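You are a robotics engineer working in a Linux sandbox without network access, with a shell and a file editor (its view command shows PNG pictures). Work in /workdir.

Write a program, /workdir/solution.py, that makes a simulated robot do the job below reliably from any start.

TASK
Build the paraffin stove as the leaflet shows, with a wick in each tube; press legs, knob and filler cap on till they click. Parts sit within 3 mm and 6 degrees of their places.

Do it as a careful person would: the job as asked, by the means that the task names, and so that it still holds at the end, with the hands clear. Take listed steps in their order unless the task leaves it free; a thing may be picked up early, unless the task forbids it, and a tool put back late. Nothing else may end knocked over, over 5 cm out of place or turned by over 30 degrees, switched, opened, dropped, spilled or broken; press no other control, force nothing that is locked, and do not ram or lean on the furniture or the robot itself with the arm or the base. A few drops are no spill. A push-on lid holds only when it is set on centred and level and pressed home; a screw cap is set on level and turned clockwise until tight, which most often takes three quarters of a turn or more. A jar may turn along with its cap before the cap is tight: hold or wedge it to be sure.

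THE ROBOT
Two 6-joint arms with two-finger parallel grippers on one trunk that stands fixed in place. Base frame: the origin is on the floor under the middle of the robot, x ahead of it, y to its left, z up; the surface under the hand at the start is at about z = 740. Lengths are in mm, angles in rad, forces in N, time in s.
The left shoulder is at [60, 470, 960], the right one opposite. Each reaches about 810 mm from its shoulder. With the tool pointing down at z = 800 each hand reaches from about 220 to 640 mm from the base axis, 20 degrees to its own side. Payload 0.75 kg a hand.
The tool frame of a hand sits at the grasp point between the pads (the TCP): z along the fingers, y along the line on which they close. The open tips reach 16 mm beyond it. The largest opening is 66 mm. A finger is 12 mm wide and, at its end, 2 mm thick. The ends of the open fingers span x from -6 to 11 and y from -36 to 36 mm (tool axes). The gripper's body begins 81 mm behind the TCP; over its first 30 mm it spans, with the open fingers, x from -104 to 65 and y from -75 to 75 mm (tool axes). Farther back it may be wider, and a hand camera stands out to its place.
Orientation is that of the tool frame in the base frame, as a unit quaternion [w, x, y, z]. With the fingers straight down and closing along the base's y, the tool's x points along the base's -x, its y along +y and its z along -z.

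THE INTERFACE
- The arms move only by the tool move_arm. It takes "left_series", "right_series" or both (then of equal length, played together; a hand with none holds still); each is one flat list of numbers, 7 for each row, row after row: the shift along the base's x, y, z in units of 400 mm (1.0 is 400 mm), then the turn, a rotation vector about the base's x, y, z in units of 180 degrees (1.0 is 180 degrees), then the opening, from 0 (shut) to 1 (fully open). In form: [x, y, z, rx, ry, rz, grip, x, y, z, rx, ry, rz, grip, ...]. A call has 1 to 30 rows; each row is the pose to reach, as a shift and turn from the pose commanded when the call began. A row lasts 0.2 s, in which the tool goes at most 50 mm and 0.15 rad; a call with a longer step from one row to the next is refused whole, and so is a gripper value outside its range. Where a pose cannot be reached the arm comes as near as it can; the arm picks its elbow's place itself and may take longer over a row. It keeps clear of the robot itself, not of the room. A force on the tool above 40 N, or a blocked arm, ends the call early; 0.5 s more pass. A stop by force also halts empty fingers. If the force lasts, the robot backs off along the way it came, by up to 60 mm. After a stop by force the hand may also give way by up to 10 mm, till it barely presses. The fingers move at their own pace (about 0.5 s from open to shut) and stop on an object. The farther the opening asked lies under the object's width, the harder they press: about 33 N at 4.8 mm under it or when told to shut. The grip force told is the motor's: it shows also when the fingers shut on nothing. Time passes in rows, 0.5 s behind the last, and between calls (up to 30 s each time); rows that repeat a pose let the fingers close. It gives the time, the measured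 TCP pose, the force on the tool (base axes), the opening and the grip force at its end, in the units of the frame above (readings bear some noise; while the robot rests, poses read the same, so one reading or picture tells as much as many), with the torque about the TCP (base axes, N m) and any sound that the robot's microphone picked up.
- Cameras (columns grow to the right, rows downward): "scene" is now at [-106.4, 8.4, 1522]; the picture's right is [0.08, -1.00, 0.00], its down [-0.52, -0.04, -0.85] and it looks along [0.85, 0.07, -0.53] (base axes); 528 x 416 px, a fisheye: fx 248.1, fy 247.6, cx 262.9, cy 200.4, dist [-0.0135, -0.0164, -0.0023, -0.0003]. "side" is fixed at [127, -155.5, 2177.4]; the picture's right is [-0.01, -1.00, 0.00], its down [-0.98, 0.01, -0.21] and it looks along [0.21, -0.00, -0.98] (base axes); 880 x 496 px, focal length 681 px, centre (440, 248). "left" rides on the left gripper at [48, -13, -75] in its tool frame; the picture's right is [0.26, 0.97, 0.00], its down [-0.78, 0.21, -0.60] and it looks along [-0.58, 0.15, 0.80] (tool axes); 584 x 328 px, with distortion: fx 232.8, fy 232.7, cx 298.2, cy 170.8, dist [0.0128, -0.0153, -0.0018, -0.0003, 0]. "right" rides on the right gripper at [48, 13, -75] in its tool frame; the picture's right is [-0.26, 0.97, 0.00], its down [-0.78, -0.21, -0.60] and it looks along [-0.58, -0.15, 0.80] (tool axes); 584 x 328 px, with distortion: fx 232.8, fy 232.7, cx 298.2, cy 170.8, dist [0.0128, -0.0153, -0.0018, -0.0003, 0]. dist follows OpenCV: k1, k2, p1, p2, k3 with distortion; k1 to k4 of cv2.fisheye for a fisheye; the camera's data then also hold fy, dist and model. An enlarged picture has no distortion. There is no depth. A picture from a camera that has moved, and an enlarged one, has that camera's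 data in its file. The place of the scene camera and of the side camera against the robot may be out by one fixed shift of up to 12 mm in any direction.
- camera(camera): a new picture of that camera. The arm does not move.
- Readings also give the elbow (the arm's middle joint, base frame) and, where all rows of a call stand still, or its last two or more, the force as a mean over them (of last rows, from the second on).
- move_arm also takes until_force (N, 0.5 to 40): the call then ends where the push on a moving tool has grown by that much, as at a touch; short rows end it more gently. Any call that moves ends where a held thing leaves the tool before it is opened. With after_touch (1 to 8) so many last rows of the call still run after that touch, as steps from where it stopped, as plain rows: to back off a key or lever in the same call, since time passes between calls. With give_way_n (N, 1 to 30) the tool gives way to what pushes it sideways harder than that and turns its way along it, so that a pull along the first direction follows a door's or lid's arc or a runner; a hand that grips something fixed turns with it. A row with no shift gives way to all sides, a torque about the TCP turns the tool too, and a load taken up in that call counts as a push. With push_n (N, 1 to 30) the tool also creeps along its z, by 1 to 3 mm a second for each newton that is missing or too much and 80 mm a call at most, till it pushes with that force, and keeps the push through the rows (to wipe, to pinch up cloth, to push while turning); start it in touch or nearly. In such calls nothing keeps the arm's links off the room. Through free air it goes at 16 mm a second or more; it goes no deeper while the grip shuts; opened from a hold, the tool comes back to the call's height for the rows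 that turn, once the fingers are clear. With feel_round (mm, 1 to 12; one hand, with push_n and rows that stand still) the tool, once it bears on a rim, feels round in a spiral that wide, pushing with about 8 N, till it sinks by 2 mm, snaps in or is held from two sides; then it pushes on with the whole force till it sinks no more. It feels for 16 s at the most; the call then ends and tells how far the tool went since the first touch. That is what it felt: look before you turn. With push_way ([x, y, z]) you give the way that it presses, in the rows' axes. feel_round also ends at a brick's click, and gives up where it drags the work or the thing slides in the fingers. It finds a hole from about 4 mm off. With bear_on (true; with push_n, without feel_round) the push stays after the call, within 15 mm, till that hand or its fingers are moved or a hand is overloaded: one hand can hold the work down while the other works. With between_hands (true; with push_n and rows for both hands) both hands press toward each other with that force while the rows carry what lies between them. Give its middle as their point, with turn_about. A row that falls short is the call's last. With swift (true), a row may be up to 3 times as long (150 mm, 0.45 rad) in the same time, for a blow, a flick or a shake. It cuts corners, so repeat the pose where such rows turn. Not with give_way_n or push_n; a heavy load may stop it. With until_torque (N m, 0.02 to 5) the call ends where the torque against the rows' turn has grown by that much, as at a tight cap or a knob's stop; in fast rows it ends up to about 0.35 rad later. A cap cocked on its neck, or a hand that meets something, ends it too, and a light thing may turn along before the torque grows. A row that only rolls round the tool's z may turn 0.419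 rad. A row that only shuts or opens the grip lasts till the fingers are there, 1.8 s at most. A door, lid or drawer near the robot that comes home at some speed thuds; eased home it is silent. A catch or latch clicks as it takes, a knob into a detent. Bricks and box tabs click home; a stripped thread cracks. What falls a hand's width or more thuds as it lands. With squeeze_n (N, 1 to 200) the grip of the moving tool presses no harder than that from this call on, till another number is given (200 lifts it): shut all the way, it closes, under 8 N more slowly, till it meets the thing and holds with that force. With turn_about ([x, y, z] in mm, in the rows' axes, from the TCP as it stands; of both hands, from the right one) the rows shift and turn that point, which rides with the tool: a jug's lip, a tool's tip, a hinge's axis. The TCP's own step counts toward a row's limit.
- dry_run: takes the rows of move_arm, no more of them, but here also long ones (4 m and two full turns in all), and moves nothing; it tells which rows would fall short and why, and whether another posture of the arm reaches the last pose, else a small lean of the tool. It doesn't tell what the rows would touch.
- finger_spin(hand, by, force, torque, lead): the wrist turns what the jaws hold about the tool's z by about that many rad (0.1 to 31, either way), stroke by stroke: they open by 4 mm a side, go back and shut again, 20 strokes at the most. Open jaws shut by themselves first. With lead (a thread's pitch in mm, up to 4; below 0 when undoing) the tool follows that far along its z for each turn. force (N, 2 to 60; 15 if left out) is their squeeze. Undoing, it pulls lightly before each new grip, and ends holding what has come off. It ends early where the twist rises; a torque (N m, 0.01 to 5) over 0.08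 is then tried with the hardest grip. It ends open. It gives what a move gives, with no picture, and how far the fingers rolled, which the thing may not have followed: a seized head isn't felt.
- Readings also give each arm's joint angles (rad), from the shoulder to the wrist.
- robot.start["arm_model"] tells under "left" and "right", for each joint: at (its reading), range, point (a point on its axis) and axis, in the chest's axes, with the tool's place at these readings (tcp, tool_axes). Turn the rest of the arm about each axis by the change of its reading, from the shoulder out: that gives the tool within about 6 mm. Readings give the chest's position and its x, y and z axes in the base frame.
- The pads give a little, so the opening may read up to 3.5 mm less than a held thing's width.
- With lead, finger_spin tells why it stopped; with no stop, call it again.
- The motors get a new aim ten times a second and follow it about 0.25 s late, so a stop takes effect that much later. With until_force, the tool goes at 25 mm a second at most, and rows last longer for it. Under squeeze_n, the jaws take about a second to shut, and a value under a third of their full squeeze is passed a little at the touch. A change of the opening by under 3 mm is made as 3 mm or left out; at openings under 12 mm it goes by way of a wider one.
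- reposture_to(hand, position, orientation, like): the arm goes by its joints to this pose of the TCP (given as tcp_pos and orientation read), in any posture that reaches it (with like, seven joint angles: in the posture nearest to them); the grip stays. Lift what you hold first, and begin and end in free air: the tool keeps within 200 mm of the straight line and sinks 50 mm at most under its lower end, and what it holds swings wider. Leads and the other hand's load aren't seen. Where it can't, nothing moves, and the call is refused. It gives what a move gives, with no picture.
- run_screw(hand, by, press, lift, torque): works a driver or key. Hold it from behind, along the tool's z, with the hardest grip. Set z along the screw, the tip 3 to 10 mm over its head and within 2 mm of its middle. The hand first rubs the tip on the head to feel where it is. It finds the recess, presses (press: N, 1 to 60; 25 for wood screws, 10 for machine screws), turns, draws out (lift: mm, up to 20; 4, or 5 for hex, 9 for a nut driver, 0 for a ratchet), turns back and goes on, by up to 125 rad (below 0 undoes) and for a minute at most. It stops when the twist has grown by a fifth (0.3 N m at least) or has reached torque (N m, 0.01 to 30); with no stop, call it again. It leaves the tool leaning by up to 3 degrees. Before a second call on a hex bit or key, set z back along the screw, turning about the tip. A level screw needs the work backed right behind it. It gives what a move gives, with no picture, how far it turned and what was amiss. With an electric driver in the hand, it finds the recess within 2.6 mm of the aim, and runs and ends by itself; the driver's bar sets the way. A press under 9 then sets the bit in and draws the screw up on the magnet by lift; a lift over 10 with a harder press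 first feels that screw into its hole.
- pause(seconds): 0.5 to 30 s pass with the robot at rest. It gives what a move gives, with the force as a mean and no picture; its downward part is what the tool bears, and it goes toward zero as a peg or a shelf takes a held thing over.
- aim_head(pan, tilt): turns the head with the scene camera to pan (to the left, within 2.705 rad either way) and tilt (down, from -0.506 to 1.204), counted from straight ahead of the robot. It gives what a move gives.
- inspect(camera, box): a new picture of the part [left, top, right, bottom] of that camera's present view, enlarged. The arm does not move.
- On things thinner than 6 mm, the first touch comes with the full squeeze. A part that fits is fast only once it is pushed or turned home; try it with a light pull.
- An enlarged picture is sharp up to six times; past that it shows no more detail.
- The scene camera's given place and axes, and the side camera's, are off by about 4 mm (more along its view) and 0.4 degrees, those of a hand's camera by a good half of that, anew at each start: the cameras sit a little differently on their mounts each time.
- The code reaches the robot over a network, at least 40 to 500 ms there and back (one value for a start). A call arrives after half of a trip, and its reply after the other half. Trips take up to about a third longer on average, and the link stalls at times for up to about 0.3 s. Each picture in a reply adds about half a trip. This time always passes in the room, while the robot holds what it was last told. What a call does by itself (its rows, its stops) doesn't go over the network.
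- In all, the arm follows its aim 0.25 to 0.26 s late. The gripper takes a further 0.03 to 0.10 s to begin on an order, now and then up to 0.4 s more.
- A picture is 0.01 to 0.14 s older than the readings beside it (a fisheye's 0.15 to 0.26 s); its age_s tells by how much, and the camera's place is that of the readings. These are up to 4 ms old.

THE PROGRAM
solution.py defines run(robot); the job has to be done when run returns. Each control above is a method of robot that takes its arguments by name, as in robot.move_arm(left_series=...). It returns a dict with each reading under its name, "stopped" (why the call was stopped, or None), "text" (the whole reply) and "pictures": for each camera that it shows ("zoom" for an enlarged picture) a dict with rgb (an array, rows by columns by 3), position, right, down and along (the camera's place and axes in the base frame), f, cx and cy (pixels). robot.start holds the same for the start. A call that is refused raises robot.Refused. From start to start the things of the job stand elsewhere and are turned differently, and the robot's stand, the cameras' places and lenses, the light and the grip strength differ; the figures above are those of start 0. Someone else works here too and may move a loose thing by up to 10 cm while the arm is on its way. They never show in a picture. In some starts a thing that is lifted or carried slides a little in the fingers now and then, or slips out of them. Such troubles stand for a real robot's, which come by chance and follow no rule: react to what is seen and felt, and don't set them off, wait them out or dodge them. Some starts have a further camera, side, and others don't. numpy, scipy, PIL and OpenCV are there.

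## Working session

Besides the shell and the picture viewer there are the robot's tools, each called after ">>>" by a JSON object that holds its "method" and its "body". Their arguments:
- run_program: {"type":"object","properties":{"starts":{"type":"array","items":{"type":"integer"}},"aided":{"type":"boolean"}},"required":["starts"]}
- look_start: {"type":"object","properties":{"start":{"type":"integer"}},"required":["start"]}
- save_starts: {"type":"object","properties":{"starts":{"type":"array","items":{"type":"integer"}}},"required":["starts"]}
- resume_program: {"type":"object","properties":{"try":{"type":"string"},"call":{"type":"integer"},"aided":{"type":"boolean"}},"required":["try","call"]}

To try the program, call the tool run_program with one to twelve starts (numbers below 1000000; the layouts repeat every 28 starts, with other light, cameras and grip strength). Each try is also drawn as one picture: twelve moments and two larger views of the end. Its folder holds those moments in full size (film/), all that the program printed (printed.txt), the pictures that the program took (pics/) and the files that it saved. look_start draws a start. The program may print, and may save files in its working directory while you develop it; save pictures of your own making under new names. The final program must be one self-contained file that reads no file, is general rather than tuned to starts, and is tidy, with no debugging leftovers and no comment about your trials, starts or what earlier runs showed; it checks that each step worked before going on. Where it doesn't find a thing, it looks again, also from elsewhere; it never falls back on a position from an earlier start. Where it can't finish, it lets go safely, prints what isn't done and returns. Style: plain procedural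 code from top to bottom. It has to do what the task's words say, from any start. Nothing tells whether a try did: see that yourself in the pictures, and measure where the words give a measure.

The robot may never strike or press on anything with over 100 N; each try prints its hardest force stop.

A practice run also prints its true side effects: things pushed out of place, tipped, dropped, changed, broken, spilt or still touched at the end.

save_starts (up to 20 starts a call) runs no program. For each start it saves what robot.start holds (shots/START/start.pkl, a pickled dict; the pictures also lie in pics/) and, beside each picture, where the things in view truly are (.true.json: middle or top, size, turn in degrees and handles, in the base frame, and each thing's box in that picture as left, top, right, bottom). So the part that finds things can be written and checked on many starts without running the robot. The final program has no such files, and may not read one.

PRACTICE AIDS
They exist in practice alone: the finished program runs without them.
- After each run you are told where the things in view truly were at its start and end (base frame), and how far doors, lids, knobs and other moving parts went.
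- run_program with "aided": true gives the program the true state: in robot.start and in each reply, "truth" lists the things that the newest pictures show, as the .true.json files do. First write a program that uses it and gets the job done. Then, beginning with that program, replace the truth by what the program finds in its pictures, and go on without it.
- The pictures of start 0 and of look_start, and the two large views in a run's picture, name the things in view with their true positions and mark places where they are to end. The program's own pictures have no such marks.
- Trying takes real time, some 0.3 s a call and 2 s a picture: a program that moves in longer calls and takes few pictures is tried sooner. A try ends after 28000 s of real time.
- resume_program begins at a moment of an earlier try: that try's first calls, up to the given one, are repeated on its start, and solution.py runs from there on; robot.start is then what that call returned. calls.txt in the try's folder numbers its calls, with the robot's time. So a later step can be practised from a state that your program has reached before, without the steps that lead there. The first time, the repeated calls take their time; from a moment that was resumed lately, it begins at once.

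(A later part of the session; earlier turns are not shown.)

View /tmp/m1.png

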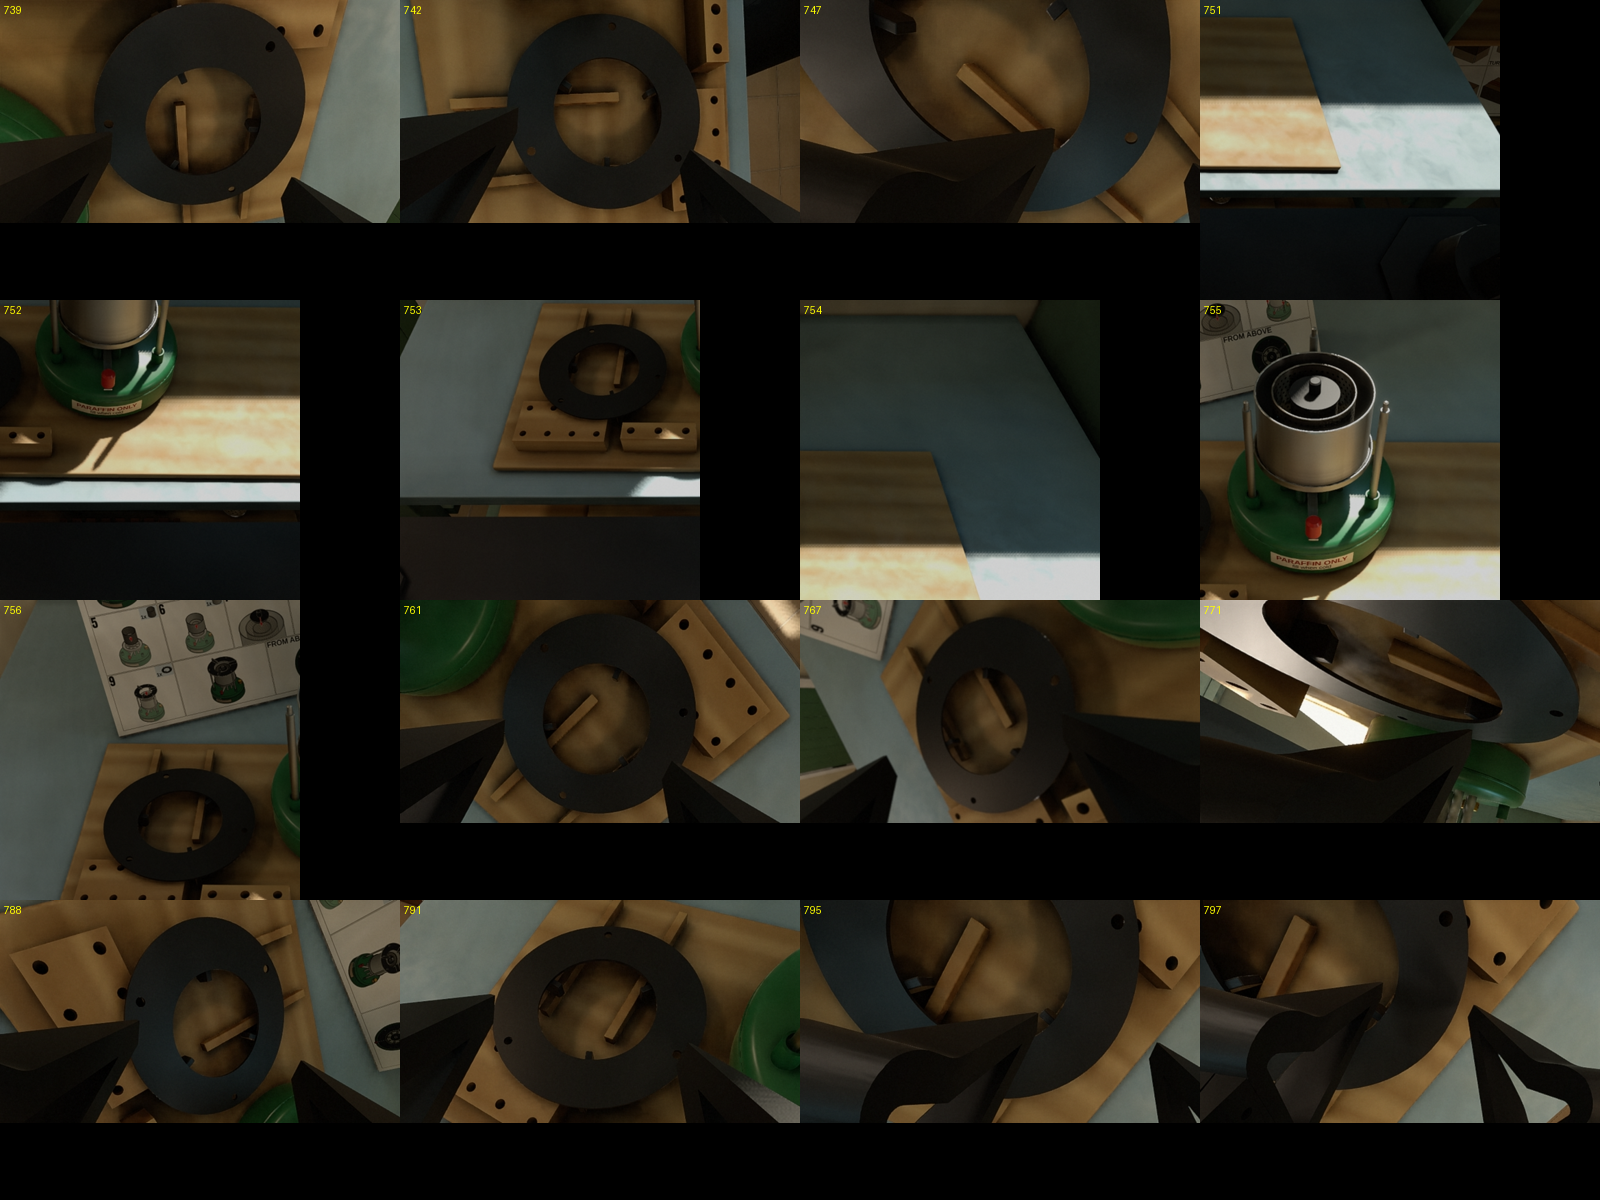

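View /tmp/m2.png

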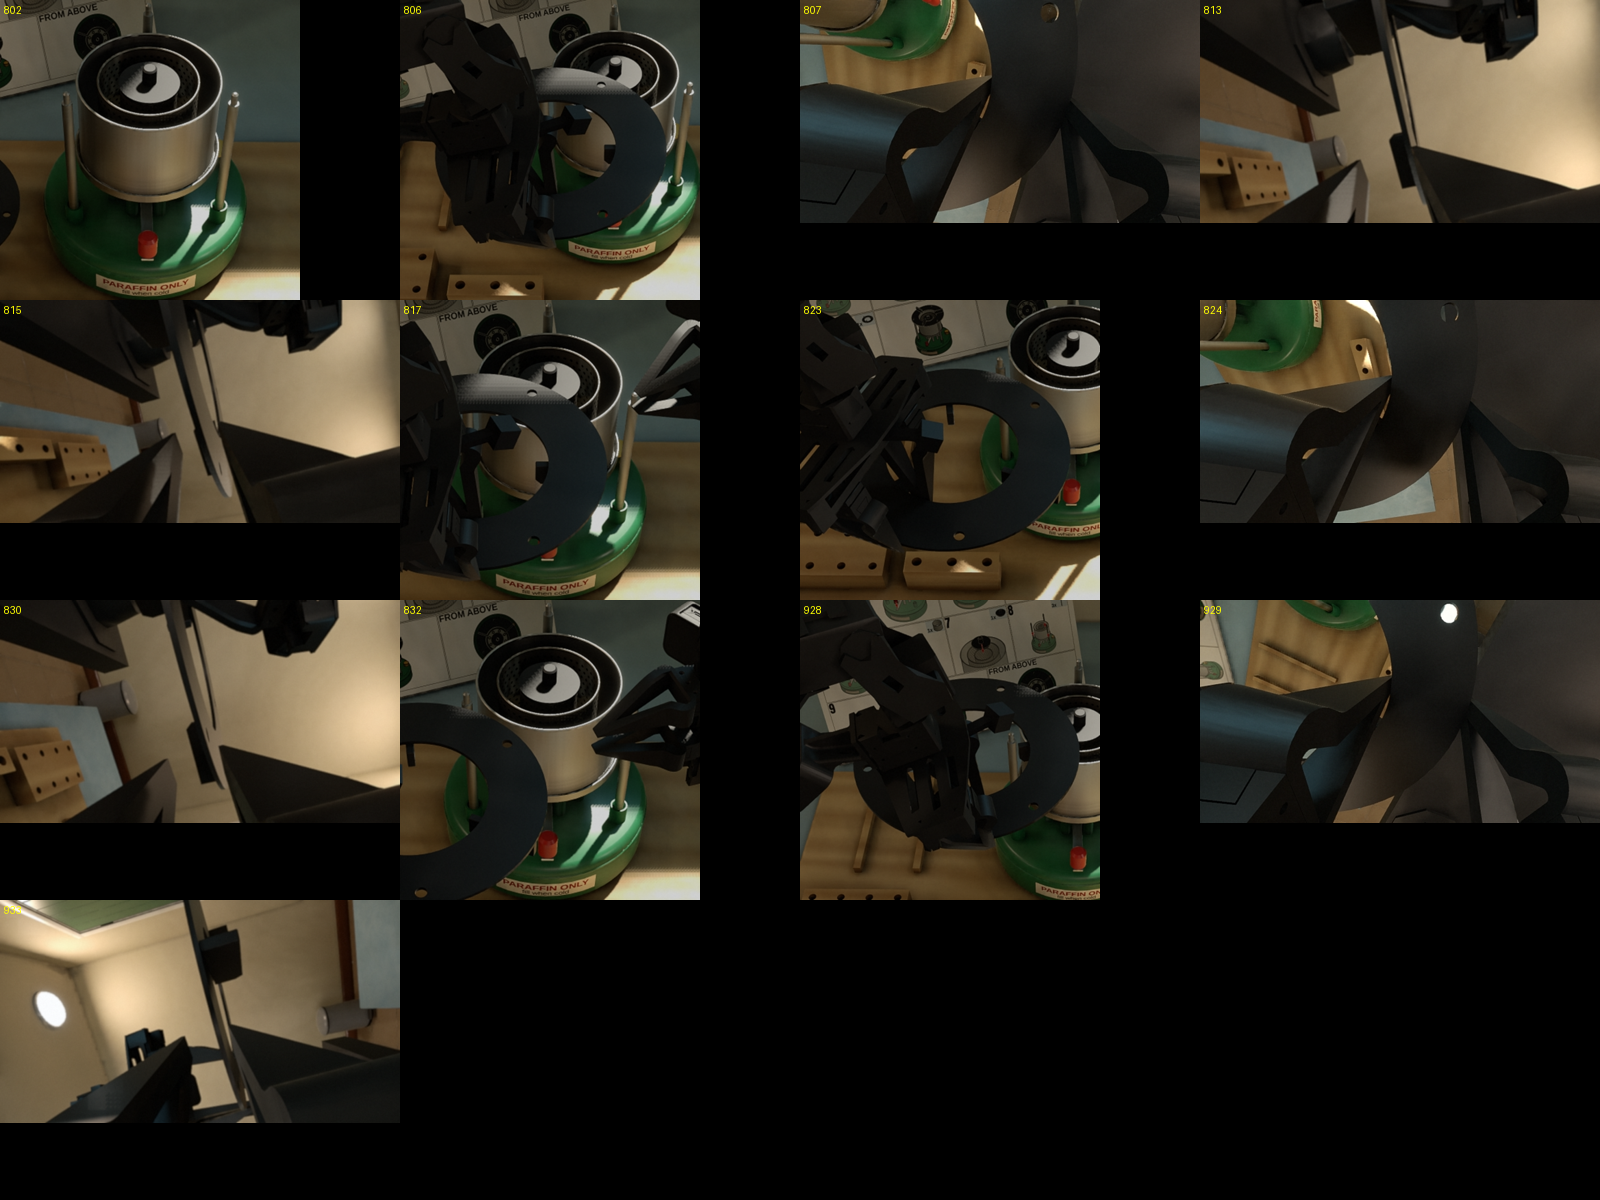

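```bash
cd /workdir && cat src/d_motion.py
```

```text
# ---------------------------------------------------------------- moving

DRAG = ([0, 0, 3.5, 0], [-2, -21, 4, 16], [-2, -5, 5, 5], [0, 0, 5, 1], [0, -2, 5, 0], [0, 0, 6, 0])
DRAG_DOUBT = ([2, 0, 2, 0], [3, 9, 3, 5], [3, 4, 3, 3], [2, 3, 4, 2], [2, 3, 2, 2], [2, 0, 4, 0])


def settle_reading(arm, q, T, turn_noise, joint_noise=20.):
    """Joint angles that agree best with the angles q and the tool pose T (noise in mrad)."""
    weight = np.array([10.] * 3 + [1000 / turn_noise] * 3)
    A = np.vstack([jacobian(arm, q) * weight[:, None], np.eye(6) * 1000 / joint_noise])
    best = q
    for _ in range(2):
        miss = np.r_[gap(T, links(arm, best)[2]) * weight, (q - best) * 1000 / joint_noise]
        best = best + np.linalg.lstsq(A, miss, rcond=None)[0]
    return best


def read_pose(reply, side):
    T = shift(reply[side + '_tcp_pos'])
    T[:3, :3] = Rotation.from_quat(np.roll(reply[side + '_orientation'], -1)).as_matrix()
    return T


def take(reply):
    """Notes what a reply tells about the arms."""
    for arm in WORLD.arms:
        q = np.array(reply[arm.side + '_joint angles'])[JOINTS] * arm.signs
        arm.q = settle_reading(arm, q, read_pose(reply, arm.side), 1.1, 0.6)
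        arm.width = float(reply[arm.side + '_grip_width'])
    return listen(reply)


def listen(reply):
    """A click tells that the press-on part in work is fast; from then on it must not be pulled."""
    heard = ' '.join(line for line in reply.get('text', '').splitlines() if line.startswith('heard'))
    if WORLD.current and WORLD.current.shape.craft.forces and ('snap' in heard or 'click' in heard):
        WORLD.current.fast = True
    return reply


def make_arm(side, start):
    hand = 1 if side == 'left' else -1
    told = start['arm_model'][side]
    tool = shift(start[side + '_tcp_pos'])
    tool[:3, :3] = Rotation.from_matrix(np.transpose(told['tool_axes'])).as_matrix()
    mount = inv(tool) @ picture_pose(start['pictures'][side])
    arm = Record(side=side, signs=np.array([-hand, 1, 1, -hand, 1, -hand]), base=np.eye(4), offset=np.zeros(6),
                 shoulder=np.array(told['point'][1]) + np.round(start['chest position']), given_mount=mount,
                 mount=mount, width=66., grip=1., load=None, bearing=False, calibrated=False, retreat=None,
                 rest=np.array([-0.1 * hand, -0.5, 1.9, 0, 1.2, 0]))
    arm.q = np.array(told['at'])[JOINTS] * arm.signs
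    arm.aim = arm.q
    arm.drag = np.array(DRAG, float)
    arm.drag_cover = np.array([np.diag(np.square(doubt)) for doubt in DRAG_DOUBT], float)
    return arm


def other(arm):
    return WORLD.arms[arm is WORLD.arms[0]]


def drag_terms(arm, q, way):
    """A joint rests off its aim by a sag and, along the way it came, by friction; both grow with its load."""
    _, fore, tool = links(arm, q + 1e-4 * np.eye(7, 6, -1))
    height = 0.8 * fore[:, 2, 3] + 0.9 * carry(tool, -HAND * UP)[:, 2] + 0.6 * carry(tool, -120 * UP)[:, 2]
    load = (height[0] - height[1:]) * 1e4 / [1, 900, 450, 48, 48, 1]
    return np.stack([np.ones(6), load, way, way * np.abs(load)], 1)


def strain_for(arm, q, point, force):
    """How far the aims must lead for the point (tool frame) to push with this force."""
    return jacobian(arm, q, point)[:3].T @ force / 1000 / STIFFNESS


def aim_for(arm, q, way=np.zeros(6)):
    aim = q + (drag_terms(arm, q, way) * arm.drag).sum(1) / 1000
    if arm.load and arm.bearing:
        aim += strain_for(arm, q, carry(arm.load.hold, arm.load.shape.middle), arm.load.shape.craft.weight * UP)
    return aim


def learn_drag(arm, before, goal, way):
    """Corrects sag and friction by where the joints came to rest."""
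    terms, miss = drag_terms(arm, goal, way), (goal - arm.q) * 1000
    wander = 0.05 + min(3, 6 * np.abs(goal - before).max())
    for j in np.nonzero(np.abs(way) > 0.99)[0]:
        cover = arm.drag_cover[j] + np.diag([wander, 0, wander, 0])
        gain = cover @ terms[j] / (terms[j] @ cover @ terms[j] + (1, 2, 2, 40, 12, 40)[j])
        arm.drag[j] += gain * np.clip(miss[j], -12, 12)
        arm.drag[j, 2:] = np.maximum(arm.drag[j, 2:], 0)
        arm.drag_cover[j] = cover - np.outer(gain, terms[j] @ cover)


def reposture(arm, aim):
    T = links(arm, aim)[2]
    like = np.insert(aim * arm.signs, 2, 0.)
    reply = take(WORLD.robot.reposture_to(hand=arm.side, position=T[:3, 3].tolist(), like=like.tolist(),
                                          orientation=np.roll(Rotation.from_matrix(T[:3, :3]).as_quat(), 1).tolist()))
    arm.aim = None if reply['stopped'] else aim
    return reply


def play(arm, aims):
    """Sends joint aims as rows. After a stop the last commanded pose is unknown and is first set anew."""
    if arm.aim is None:
        reposture(arm, aim_for(arm, arm.q))
    if arm.aim is None:
        raise Trouble(f'the {arm.side} arm is held fast')
    steps = [arm.aim]
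    for aim in aims:
        way = gap(links(arm, aim)[2], links(arm, steps[-1])[2])
        steps += list(np.linspace(steps[-1], aim, int(max(norm(way[:3]) / 35, norm(way[3:]) / 0.11)) + 2)[1:])
    poses = links(arm, np.array(steps[:31]))[2]
    rows = [np.r_[gap(T, poses[0]) / ([400] * 3 + [np.pi] * 3), arm.grip] for T in poses[1:]]
    reply = take(WORLD.robot.move_arm(**{arm.side + '_series': np.ravel(rows).tolist()}))
    arm.aim = None if reply['stopped'] or 'out of reach' in reply['text'] else steps[len(rows)]
    check_load(arm)
    return play(arm, steps[31:]) if steps[31:] and arm.aim is not None else reply


def check_load(arm):
    if arm.load and arm.width < 0.6:
        lose(arm.load, 'has slipped out of the fingers')


def lose(thing, how):
    """Forgets where a thing is; one that slips out right over the place it came from is first looked for there."""
    pose, home, thing.home = pose_of(thing), thing.home if thing.arm else None, None
    thing.last = carry(pose, thing.shape.middle)
    if thing.arm:
        thing.arm.load = None
    else:
        thing.not_at.append(thing.last)
    thing.pose = home if home is not None and norm((pose - home)[:2, 3]) < 25 else None
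    thing.arm, thing.examined, thing.guesses = None, False, []
    thing.tumbled |= thing.handled
    raise Trouble(f'the {thing.name} {how}')


def straight(A, B, steps):
    way = gap(B, A)
    return np.array([twist(way * (i + 1) / steps, A[:3, 3]) @ A for i in range(steps)])


def glide(arm, goal, pace=18., free=True):
    """Moves the tool straight to the goal, so many mm a row, and makes up for the joints' friction."""
    before, here = arm.q, tool_pose(arm)
    way = gap(goal, here)
    steps = int(np.clip(max(norm(way[:3]) / pace, norm(way[3:]) / 0.07) + 1, 1, 25))
    path = solve(arm, straight(here, goal, steps))
    moves = np.diff(np.vstack([before, path]), axis=0)
    if np.abs(moves).max() > 0.3 or not reachable(path, -0.08).all():
        raise Trouble(f'the {arm.side} arm cannot follow the way')
    ways = np.clip(moves * steps / 0.0007, -1, 1)
    aims = [aim_for(arm, q, w) for q, w in zip(path, ways)]
    reply = play(arm, aims + [aims[-1], aim_for(arm, path[-1])])
    if free and not reply['stopped']:
        learn_drag(arm, before, path[-1], ways[-1])
    return reply


def go(arm, goal, within, point=PAD, free=True):
    """Moves straight till the point, given in the tool frame, is where it should be; its height matters less."""
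    stops = 0
    for _ in range(5 if free else 3):
        miss = gap(goal, tool_pose(arm), point)
        if norm(miss[:3] * [1, 1, 0.5]) < within and norm(miss[3:]) < 0.015 * within or stops > 1:
            break
        stops += bool(glide(arm, goal, 18 if free else 7, free)['stopped'])
    return norm(gap(goal, tool_pose(arm), point)[:3])


def set_grip(arm, width):
    """Opens the fingers to so many mm; 0 shuts them hard."""
    arm.grip = float(np.clip(width / 66, 0, 1))
    play(arm, [aim_for(arm, arm.q)] * 5)
    return arm.width


def open_wide(arm):
    if arm.grip < 1 and clearance(arm, arm.q, room(), width=66) > 5:
        set_grip(arm, 66)


def withdraw(arm):
    """Takes the hand straight back out of a tight spot."""
    goal, arm.retreat = arm.retreat, None
    if goal is not None:
        glide(arm, goal, 10, free=False)


def clearance(arm, q, solids, load=None, width=None, alone=False):
    """The least distance of the arm and its load from the room, its own base and the other arm."""
    centres, radii = arm_balls(arm, q, width, load)
    centres, radii = centres[..., :-3, :], radii[:-3]
    least = (distance(centres, solids) - radii).min(-1)
    hand = slice(len(FINGERS) + len(GRIPPER) + 2)
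    least = np.minimum(least, (norm(centres[..., hand, :2] - arm.shoulder[:2]) - radii[hand]).min(-1) - 70)
    least = np.minimum(least, np.minimum(720 - np.abs(centres[..., 1]).max(-1), centres[..., hand, 0].min(-1) - 60))
    return least if alone else np.minimum(least, apart(arm, centres, radii) - 20)


def apart(arm, centres, radii, their_q=None):
    theirs, their_radii = arm_balls(other(arm), other(arm).q if their_q is None else their_q)
    squares = (centres ** 2).sum(-1)[..., None] + (theirs ** 2).sum(-1) - 2 * centres @ theirs.T
    return (np.sqrt(np.maximum(squares, 0)) - their_radii - radii[:, None]).min((-1, -2))


def load_of(arm):
    return carry(arm.load.hold, arm.load.shape.beads) if arm.load else None


def detours(arm, ends, count):
    """Random postures above the two ends of a way, and above its middle."""
    moves = shift(RNG.uniform([-90, -60, 20], [30, 60, 240], (count, 3)))
    raised = [solve(arm, moves @ tool_pose(arm, q), np.sign(q[4] + arm.offset[4])) for q in ends]
    between = ends[0] + RNG.uniform(-0.2, 1.2, (2 * count, 1)).clip(0, 1) * (ends[1] - ends[0])
    between += RNG.normal(size=(2 * count, 6)) * RNG.uniform(0, 0.5, (2 * count, 1))
    between[:, 1] -= RNG.uniform(0.05, 0.9, 2 * count)
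    postures = np.vstack(raised + [between])
    return postures[reachable(postures) & (stretch(postures) < max(565, *stretch(ends)))]


def route(arm, goal):
    """Postures that lead to the goal well clear of the room, the other arm and the board: straight there, or by one
    or two detours, which are cut short with a load. Only near its ends may the way come closer."""
    solids, load = room(arm.load), load_of(arm)
    ends = np.array([arm.q, goal])

    def margins(path):
        centres, radii = arm_balls(arm, path, load=load)
        height = (centres[..., 2] - radii)[:, radii < 40].min(-1) - WORLD.board.pose[2, 3]
        between = apart(arm, centres[:, :-3], radii[:-3]) - 20
        return np.c_[clearance(arm, path, solids, load, alone=True), between, height]

    def roomy(path, more=0):
        growth = slope * norm((path[:, None] - ends) * LEVERS)[..., None]
        return (margins(path) > np.minimum([wanted + more, wanted, 115], (spare + growth).min(1))).all(1)

    def clear(a, b, more=0):
        path = np.linspace(a, b, int(norm((b - a) * LEVERS) / 25) + 3)
        return roomy(path[1::4], more).all() and roomy(path, more).all()

    def trimmed(first, last):
        cuts = [ends + share * ([first, last] - ends) for share in (0.2, 0.3, 0.45, 0.6, 0.8) if arm.load]
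        return [*next((cut for cut in cuts if clear(*cut, 10)), [first] if first is last else [first, last]), goal]

    spare, usual = margins(ends) - 3, 35 if arm.calibrated else 70
    for wanted, slope in (usual, 0.22), (usual, 0.15), (usual - 14, 0.15):
        if clear(*ends):
            return [goal]
        vias = detours(arm, ends, 40)
        outs, ins = [], []
        for via in sorted(vias[roomy(vias)], key=lambda q: norm((q - ends) * LEVERS).sum()):
            out, back = clear(ends[0], via), clear(via, goal)
            if out and back:
                return trimmed(via, via)
            outs, ins = outs + [via] * bool(out), ins + [via] * bool(back)
        pairs = [(a, b) for a in outs for b in ins]
        for i in RNG.permutation(len(pairs))[:80]:
            if clear(*pairs[i]):
                return trimmed(*pairs[i])
    return None


def work_free(arm):
    """Takes the hand a little way up or back, whichever is roomier, unless that brings it closer to something."""
    here = tool_pose(arm)
    paths = solve(arm, np.array([[shift(d * way) @ here for d in range(0, 50, 8)]
                                 for way in (UP, unit(UP - here[:3, 2]), -here[:3, 2])]))
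    gaps = clearance(arm, paths, room(arm.load), load_of(arm))
    fine = reachable(paths, -0.05).all(1) & (gaps.min(1) > gaps[:, 0] - 2)
    if fine.any():
        glide(arm, tool_pose(arm, paths[fine][gaps[fine].sum(1).argmax(), -1]), 10, free=False)
    return fine.any()


def travel(arm, goal):
    """Takes the arm to a posture by its joints; if need be, the other arm makes way and the hand first works free."""
    corners = route(arm, goal)
    if corners is None and not other(arm).load and norm(other(arm).q - other(arm).rest) > 0.3:
        park(other(arm), insist=False)
        corners = route(arm, goal)
    if corners is None and work_free(arm):
        corners = route(arm, goal)
    if corners is None:
        raise Trouble(f'the {arm.side} arm finds no clear way')
    for corner in corners:
        hops = int(np.abs((corner - arm.q) * [1, 1, 1, .6, .8, .4]).max() / 0.9) + 1
        for q in np.linspace(arm.q, corner, hops + 1)[1:]:
            hop(arm, q)


def hop(arm, q, splits=2):
    """One move by the joints. In a stretched arm friction alone can pass for a force; there it goes on slowly."""
    for _ in range(4):
        try:
            stopped = reposture(arm, aim_for(arm, q, 0.8 * np.clip((q - arm.q) / 0.02, -1, 1)))['stopped']
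        except WORLD.robot.Refused:
            if not splits:
                raise Trouble(f'the {arm.side} arm refuses its way')
            hop(arm, (arm.q + q) / 2, splits - 1)
            return hop(arm, q, splits - 1)
        check_load(arm)
        if np.abs(arm.q - q).max() < (0.12 if stopped else 0.4):
            return
        if stretch(arm.q) < 500 or not creep(arm, q):
            break
    raise Trouble(f'the {arm.side} arm was held up')


def creep(arm, q):
    """Goes slowly some way towards a posture, as far as the wrist stays bent; tells whether the arm got on."""
    start, length = arm.q, norm((q - arm.q) * LEVERS)
    path = start + np.outer(np.minimum(np.arange(1, 25) * 8 / length, 1), q - start)
    path = path[np.minimum.accumulate(path[:, 4] * np.sign(start[4])) > 0.12]
    if len(path):
        play(arm, [aim_for(arm, p, np.clip((q - start) / 0.02, -1, 1)) for p in path])
    return not len(path) or norm((arm.q - start) * LEVERS) > min(25, length / 2)


def steady(arm):
    """Takes the strain off the joints, so that they stop creeping."""
    play(arm, [aim_for(arm, arm.q)] * 2)


def park(arm, insist=True):
    if norm(arm.q - arm.rest) > 0.15 and (insist or route(arm, arm.rest)):
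        travel(arm, arm.rest)


def heading(azimuth, tilt, roll=0.):
    """Axes whose z leans from straight down towards the azimuth."""
    return spin(2, azimuth) @ spin(1, np.pi - np.asarray(tilt)) @ spin(2, roll)


def lookouts(arm, target, reach, tilts, azimuths=(-np.pi, np.pi), count=1500, spare=35):
    """Free postures in which the hand's camera looks at the target from the given distances and directions."""
    turn = heading(RNG.uniform(*azimuths, count), RNG.uniform(*tilts, count), RNG.uniform(-np.pi, np.pi, count))
    cameras = shift(target) @ turn @ shift(0, 0, -RNG.uniform(*reach, count)) @ spin(0, -0.25)
    q = np.vstack([solve(arm, cameras @ inv(arm.mount), bend) for bend in (1, -1)])
    q = q[reachable(q, 0.05) & (np.abs(q[:, 3]) < 2.0)][:400]
    return q[clearance(arm, q, room(arm.load), load_of(arm)) > spare] if len(q) else q
```

```bash
cd /workdir && cat src/c_vision.py
```

```text
# ---------------------------------------------------------------- pictures

def picture_pose(p):
    T = shift(p['position'])
    T[:3, :3] = Rotation.from_matrix(np.array([p['right'], p['down'], p['along']], float).T).as_matrix()
    return T


def develop(p, arm):
    """A picture with its lens, its place and the arms as they stood."""
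    pic = Record(rgb=np.asarray(p['rgb']), arm=arm, given=picture_pose(p), f=np.array([p['f'], p.get('fy', p['f'])]),
                 centre=np.array([p['cx'], p['cy']]), lens=p.get('model'), dist=p.get('dist'), fields={},
                 doubt=0.4 if arm else 1.5, faint=0.04, fix=np.eye(4))
    if arm:
        arm.q = settle_reading(arm, arm.q, pic.given @ inv(arm.given_mount), 0.1)
        pic.q = arm.q
    pic.stance = [(a, a.q, a.width) for a in WORLD.arms]
    return pic


def photograph(arm, box=None):
    """A new picture from a hand's camera or, with no arm given, from the scene camera."""
    name = arm.side if arm else 'scene'
    if box is None:
        return develop(listen(WORLD.robot.camera(camera=name))['pictures'][name], arm)
    return develop(listen(WORLD.robot.inspect(camera=name, box=[int(b) for b in box]))['pictures']['zoom'], arm)


def camera_pose(pic):
    return pic.fix @ (tool_pose(pic.arm, pic.q) @ pic.arm.mount if pic.arm else WORLD.scene_fix @ pic.given)


def pixels(pic, points, camera=None):
    p = carry(inv(camera_pose(pic) if camera is None else camera), points)
    flat = p[..., :2] / np.maximum(p[..., 2:], 1e-3)
    r = np.minimum(norm(flat), 50)[..., None] + 1e-9
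    if pic.lens == 'fisheye':
        a = np.arctan(r)
        flat = unit(flat) * a * np.polyval([*pic.dist[::-1], 1], a * a)
    elif pic.lens:
        k1, k2, p1, p2, k3 = pic.dist
        r2, x, y = np.minimum(r * r, 3.), flat[..., :1], flat[..., 1:]
        skew = np.concatenate([2 * p1 * x * y + p2 * (r2 + 2 * x * x), p1 * (r2 + 2 * y * y) + 2 * p2 * x * y], -1)
        flat = flat * np.polyval([k3, k2, k1, 1], r2) + skew * (r2 < 3)
    return pic.centre + pic.f * flat


def in_frame(pic, uv, border=3):
    return ((uv > border) & (uv < np.array(pic.rgb.shape[1::-1]) - 1 - border)).all(-1)


def zoom(arm, points, margin):
    """An enlarged picture that shows the points with so many mm around them."""
    whole = arm.whole if arm else WORLD.scene
    camera = tool_pose(arm) @ arm.mount if arm else camera_pose(whole)
    around = np.vstack([np.eye(3), -np.eye(3)]) * margin
    uv = pixels(whole, (np.reshape(points, (-1, 1, 3)) + around).reshape(-1, 3), camera)
    size = np.array(whole.rgb.shape[1::-1], float)
    low, high = np.clip(uv.min(0), 0, size), np.clip(uv.max(0), 0, size)
    shape = size if arm else np.full(2, size[0])
    half = np.minimum(shape * np.clip(((high - low) / shape).max(), 1 / 6, 0.9), size) / 2
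    middle = np.clip((low + high) / 2, half, size - half)
    return photograph(arm, np.r_[middle - half, middle + half].round())


def sample(image, uv):
    flat = np.clip(uv, -9, 9999).reshape(-1, 2).astype(np.float32)
    grid = np.resize(flat, (len(flat) // 1000 + 1, 1000, 2))
    values = cv2.remap(image, grid, None, cv2.INTER_LINEAR)
    return values.reshape(-1, *image.shape[2:])[:len(flat)].reshape(uv.shape[:-1] + image.shape[2:])


def edge_field(pic, blur):
    """Thin edges as vectors of twice their angle, spread over so many pixels."""
    if 'thin' not in pic.fields:
        tone = cv2.GaussianBlur(np.sqrt(pic.rgb.astype(np.float32) + 4), (0, 0), 0.9)
        gx, gy = cv2.Sobel(tone, -1, 1, 0) / 8, cv2.Sobel(tone, -1, 0, 1) / 8
        z = ((gx + 1j * gy) ** 2).sum(2)
        strength, angle = np.abs(z).astype(np.float32), np.angle(z) / 2
        here = np.dstack(np.meshgrid(np.arange(z.shape[1]), np.arange(z.shape[0])))
        step = np.dstack([np.cos(angle), np.sin(angle)])
        crest = (strength >= sample(strength, here + step)) & (strength >= sample(strength, here - step))
        pic.grain = 3 * np.sqrt(np.percentile(strength, 35)) + pic.faint
        z = z * crest / (strength + pic.grain ** 2)
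        pic.fields.update(tone=tone, thin=np.dstack([z.real, z.imag]).astype(np.float32))
    if blur not in pic.fields:
        pic.fields[blur] = cv2.GaussianBlur(pic.fields['thin'], (0, 0), blur) * np.float32(2.5 * blur)
    return pic.fields[blur]


def new_edges(pic, before):
    """A copy of the picture with only its strong edges, less those of an earlier picture from the same place."""
    pic, before = (Record(**{**vars(p), 'fields': {}, 'faint': 0.25}) for p in (pic, before))
    edge_field(pic, 1.5)
    size = pic.rgb.shape[1::-1]
    rays = np.dstack([(np.dstack(np.meshgrid(*map(np.arange, size))) - pic.centre) / pic.f, np.ones(size[::-1])])
    old = sample(edge_field(before, 1.5), pixels(before, carry(camera_pose(pic), 800 * rays)))
    pic.fields['thin'] *= np.clip(1.2 - 2.4 * (old * unit(pic.fields['thin'])).sum(-1, keepdims=True), 0, 1)
    del pic.fields[1.5]
    return pic


def edge_score(pic, uv, normals, blur):
    doubled = np.stack([normals[..., 0] ** 2 - normals[..., 1] ** 2, 2 * normals[..., 0] * normals[..., 1]], -1)
    return np.clip((sample(edge_field(pic, blur), uv) * doubled).sum(-1), -0.3, 1)


def tint(shape, pic, uv):
    """How strongly the picture shows the model's colour at these pixels; above 0 is enough."""
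    if shape.colour is None:
        return np.zeros(uv.shape[:-1])
    if shape.colour not in pic.fields:
        r, g, b = cv2.GaussianBlur(pic.rgb.astype(np.float32), (0, 0), 1.5).transpose(2, 0, 1)
        pic.fields[shape.colour] = {'red': (r - np.maximum(g, b)) / (r + 15) - 0.45,
                                    'yellow': (g - b - np.abs(r - g)) / (g + 15) - 0.25,
                                    'white': np.log((b + 10) / (cv2.blur(b, (61, 61)) + 10)) / 3}[shape.colour]
    return np.clip(sample(pic.fields[shape.colour], uv), -0.5, 0.2)


def core(shape):
    """Some points inside a round, solid part."""
    return polar(0.4 * shape.radius, np.arange(7) * 2.4, np.linspace(0.2, 0.8, 7) * shape.height)


def outline(shape, eye, spacing):
    """Points on the model's edges with their directions, for an eye in the model's frame."""
    points, ways = [], []
    lines = list(shape.lines)
    for r, z, x, y in shape.rings:
        a = np.linspace(0, 2 * np.pi, int(np.clip(2 * np.pi * r / spacing, 6, 22 + r)), endpoint=False)
        points.append(polar(r, a, z) + [x, y, 0])
        ways.append(polar(1, a + np.pi / 2))
    for r, z, x, y in shape.wires:
        a = np.linspace(0, 2 * np.pi, int(np.clip(2 * np.pi * r / spacing, 6, 22 + r)), endpoint=False)
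        wire = polar(r, a, z) + [x, y, 0]
        across = 1.2 * unit(np.cross(polar(1, a + np.pi / 2), wire - eye))
        points += [wire + across, wire - across]
        ways += [polar(1, a + np.pi / 2)] * 2
    for r, low, high, x, y in shape.sides:
        d = eye[:2] - [x, y]
        for a in np.arctan2(d[1], d[0]) + np.array([1, -1]) * np.arccos(min(1, r / (norm(d) + 1e-6))):
            lines.append(polar(r, a, np.array([low, high])) + [x, y, 0])
    for a, b in lines:
        n = int(np.clip(norm(b - a) / spacing, 2, 40))
        points.append(a + np.outer((np.arange(n) + .5) / n, b - a))
        ways.append(np.tile(unit(b - a), (n, 1)))
    return np.vstack(points), np.vstack(ways)


def robot_balls(stance):
    balls = [arm_balls(arm, q, width) for arm, q, width in stance]
    return np.vstack([b[0] for b in balls]), np.concatenate([b[1] for b in balls])


def sightings(shape, T, pic, others):
    """The edge points that the picture should show, and how they move in it with the model's pose."""
    camera, pivot = camera_pose(pic), carry(T, shape.middle)
    eye = camera[:3, 3]
    scale = pic.f[0] / max(norm(pivot - eye), 50)
    points, ways = outline(shape, carry(inv(T), eye), 5 / scale)
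    points, ways = carry(T, points), ways @ T[:3, :3].T
    keep = in_frame(pic, pixels(pic, points, camera)) & (np.abs((ways * unit(points - eye)).sum(1)) < 0.97)
    if others is not None:
        keep &= ~blocked(points, eye, pack([(shape, T)])) & ~blocked(points, eye, others)
        keep &= ~shaded(points, eye, *robot_balls(pic.stance))
    points, ways = points[keep], ways[keep]
    uv = pixels(pic, points, camera)
    slope = np.stack([pixels(pic, points + 0.01 * e, camera) - uv for e in np.eye(3)], -1) * 100
    along = (slope @ ways[..., None])[..., 0]
    J = np.concatenate([slope, np.cross((points - pivot)[:, None], slope)], -1)
    return Record(pic=pic, uv=uv, normals=unit(along)[:, ::-1] * [1, -1], J=J, scale=scale, slip=pic.doubt * scale,
                  share=keep.mean(), lengths=norm(along) / scale)


def slack(shifts, turns, point=None, axes=np.eye(3)):
    """How unsure a pose is: mm along and degrees about the axes, turning about the point or the model's middle."""
    return [(np.broadcast_to(shifts, 3), np.broadcast_to(turns, 3) * DEG, point, axes)]


def spread(slacks, pivot):
    columns = []
    for shifts, turns, point, axes in slacks:
        lever = np.zeros(3) if point is None else pivot - point
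        columns += [np.r_[a * s, 0, 0, 0] for a, s in zip(axes.T, shifts)]
        columns += [np.r_[np.cross(a, lever), a] * t for a, t in zip(axes.T, turns)]
    return np.linalg.cholesky(np.transpose(columns) @ np.array(columns) + np.diag([1e-6] * 3 + [1e-10] * 3))


def stacked(seen, L):
    """Pixel shifts for all unknowns: the pose, and a small shift of each picture."""
    for i, s in enumerate(seen):
        s.A = np.concatenate([s.J @ L, np.zeros((len(s.uv), 2, 2 * len(seen)))], -1)
        s.A[:, :, 6 + 2 * i:8 + 2 * i] = s.slip * np.eye(2)
    return np.vstack([(s.A * s.normals[..., None]).sum(1) for s in seen])


def climb(seen, L, start):
    """Random search from many guesses, on ever sharper edges, for the pose that suits the pictures best."""
    across = stacked(seen, L)
    metric, stride = across.T @ across / len(across), len(across) // 260 + 1

    def merit(x, blur):
        total = [edge_score(s.pic, s.uv[::stride] + np.tensordot(x, s.A[::stride], (-1, -1)), s.normals[::stride], blur)
                 for s in seen]
        return np.concatenate(total, -1).mean(-1) - 0.004 * (x * x).sum(-1)

    wander = np.sqrt(np.trace(metric))
    blurs = [b for b in (12, 6, 3, 1.5) if b < max(wander / 3.5, 3.1)]
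    x = np.vstack([start, 1.2 * RNG.normal(size=(1500, len(start)))])
    x = x[np.r_[0, np.argsort(-merit(x, blurs[0]))[:31]]]
    for blur in blurs:
        step = np.linalg.cholesky(np.linalg.inv(metric / (0.6 * blur) ** 2 + 5 * np.eye(len(start))))
        for size in (1, 1, 0.7, 0.7, 0.4):
            tries = x[:, None] + size * RNG.normal(size=(len(x), 14, len(start))) @ step.T
            tries[:, 0] = x
            merits = merit(tries, blur)
            x = tries[np.arange(len(x)), merits.argmax(1)]
        x = x[np.argsort(-merits.max(1))[:max(8, len(x) * 2 // 3)]]
    return x[0]


def nearest_edges(s, uv, reach):
    """For each point the way along its normal to the best edge nearby, and a weight."""
    edge_field(s.pic, 1.5)
    steps = np.arange(-reach - 1, reach + 1.01, 0.5)
    line = uv[:, None] + steps[:, None] * s.normals[:, None]
    tone = sum(sample(s.pic.fields['tone'], line + k * s.normals[:, None, ::-1] * [1, -1]) for k in (-1.5, 0, 1.5)) / 3
    g = norm(tone[:, 2:] - tone[:, :-2])
    left, mid, right = g[:, :-2], g[:, 1:-1], g[:, 2:]
    merit = mid * (mid >= left) * (mid >= right) * np.exp(-(steps[2:-2] / reach) ** 2 * 1.5)
    pick = np.arange(len(uv)), merit.argmax(1)
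    bend = np.minimum(left[pick] - 2 * mid[pick] + right[pick], -1e-6)
    way = steps[2:-2][pick[1]] + 0.5 * np.clip(0.5 * (left[pick] - right[pick]) / bend, -1, 1)
    return way, (merit[pick] > 0) * mid[pick] ** 2 / (mid[pick] ** 2 + s.pic.grain ** 2) * in_frame(s.pic, uv)


def fit(shape, guess, slacks, pics, others):
    """The model's pose by the pictures, with a score from 0 to 1 for how well its edges are borne out, and its
    covariance, to which only those pictures contribute that do bear it out."""
    pivot = carry(guess, shape.middle)
    L = spread(slacks, pivot)
    x, T = np.zeros(6 + 2 * len(pics)), guess
    for reach in (None, None, 3, 2, 2):
        seen = [sightings(shape, T, pic, others) for pic in pics]
        if sum(len(s.uv) for s in seen) < 10:
            return Record(pose=guess, score=0., count=0, seen=seen)
        across = stacked(seen, L)
        for s in seen:
            s.uv = s.uv - s.A[..., :6] @ x[:6]
        if reach is None:
            x = climb(seen, L, x)
        else:
            found = [nearest_edges(s, s.uv + s.A @ x, reach) for s in seen]
            goal = across @ x + np.concatenate([f[0] for f in found])
            noise = np.concatenate([np.full(len(s.uv), np.hypot(0.5, 0.12 * s.scale)) for s in seen])
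            for _ in range(6):
                weight = np.concatenate([f[1] for f in found]) / (noise ** 2 + (across @ x - goal) ** 2) / 3
                x = np.linalg.solve(across.T @ (across * weight[:, None]) + np.eye(len(x)), across.T @ (weight * goal))
        T = twist(L @ x[:6], pivot) @ guess
    scores = [edge_score(s.pic, s.uv + s.A @ x, s.normals, 1.5) for s in seen]
    weight *= np.concatenate([np.full(len(s), s.sum() > 0.3 * len(s) + 1.5) for s in scores])
    cover = np.linalg.inv(across.T @ (across * weight[:, None]) + np.eye(len(x)))[:6, :6]
    return Record(pose=T, score=np.concatenate(scores).mean(), count=len(across), seen=seen, x=x, cover=L @ cover @ L.T)
```

```bash
cd /workdir && cat build.sh; ls -t dev | head -30; ls -t *.py | head -20; echo; cat dev/full.py; nproc
```

```text
#!/bin/bash
cd /workdir; cat src/[a-z]_*.py src/dbg.py > lib.py
[ -n "$1" ] && cat lib.py dev/common.py $1 > solution.py
python3 -c "import ast;ast.parse(open('solution.py').read())"
moved.py
trouble.py
full2.py
drops.py
common.py
survey23.state
survey21.state
survey20.state
survey11.state
survey1.state
survey4.state
survey27.state
survey0.state
old
full.py
blobs.pkl
e9.py
e8.py
e7.py
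e6.py
e5.py
e4.py
e3.py
e2.py
e1.py
exp1.py
exp0.py
sol_clean_038.py
solution.py
lib.py
t73.py
t72.py
t71.py
t70.py
t69.py
t68.py
t67.py
t66.py
t65.py
t64.py
t63.py
mont.py
sol_clean_035.py
t62.py
t61.py
t60.py
dry3.py

_prepare = prepare
def prepare():
    save_state(f'b_{DBG.calls}'); _prepare(); save_state(f's0_{DBG.calls}')
def run(robot): guarded(_run, robot)
2
```

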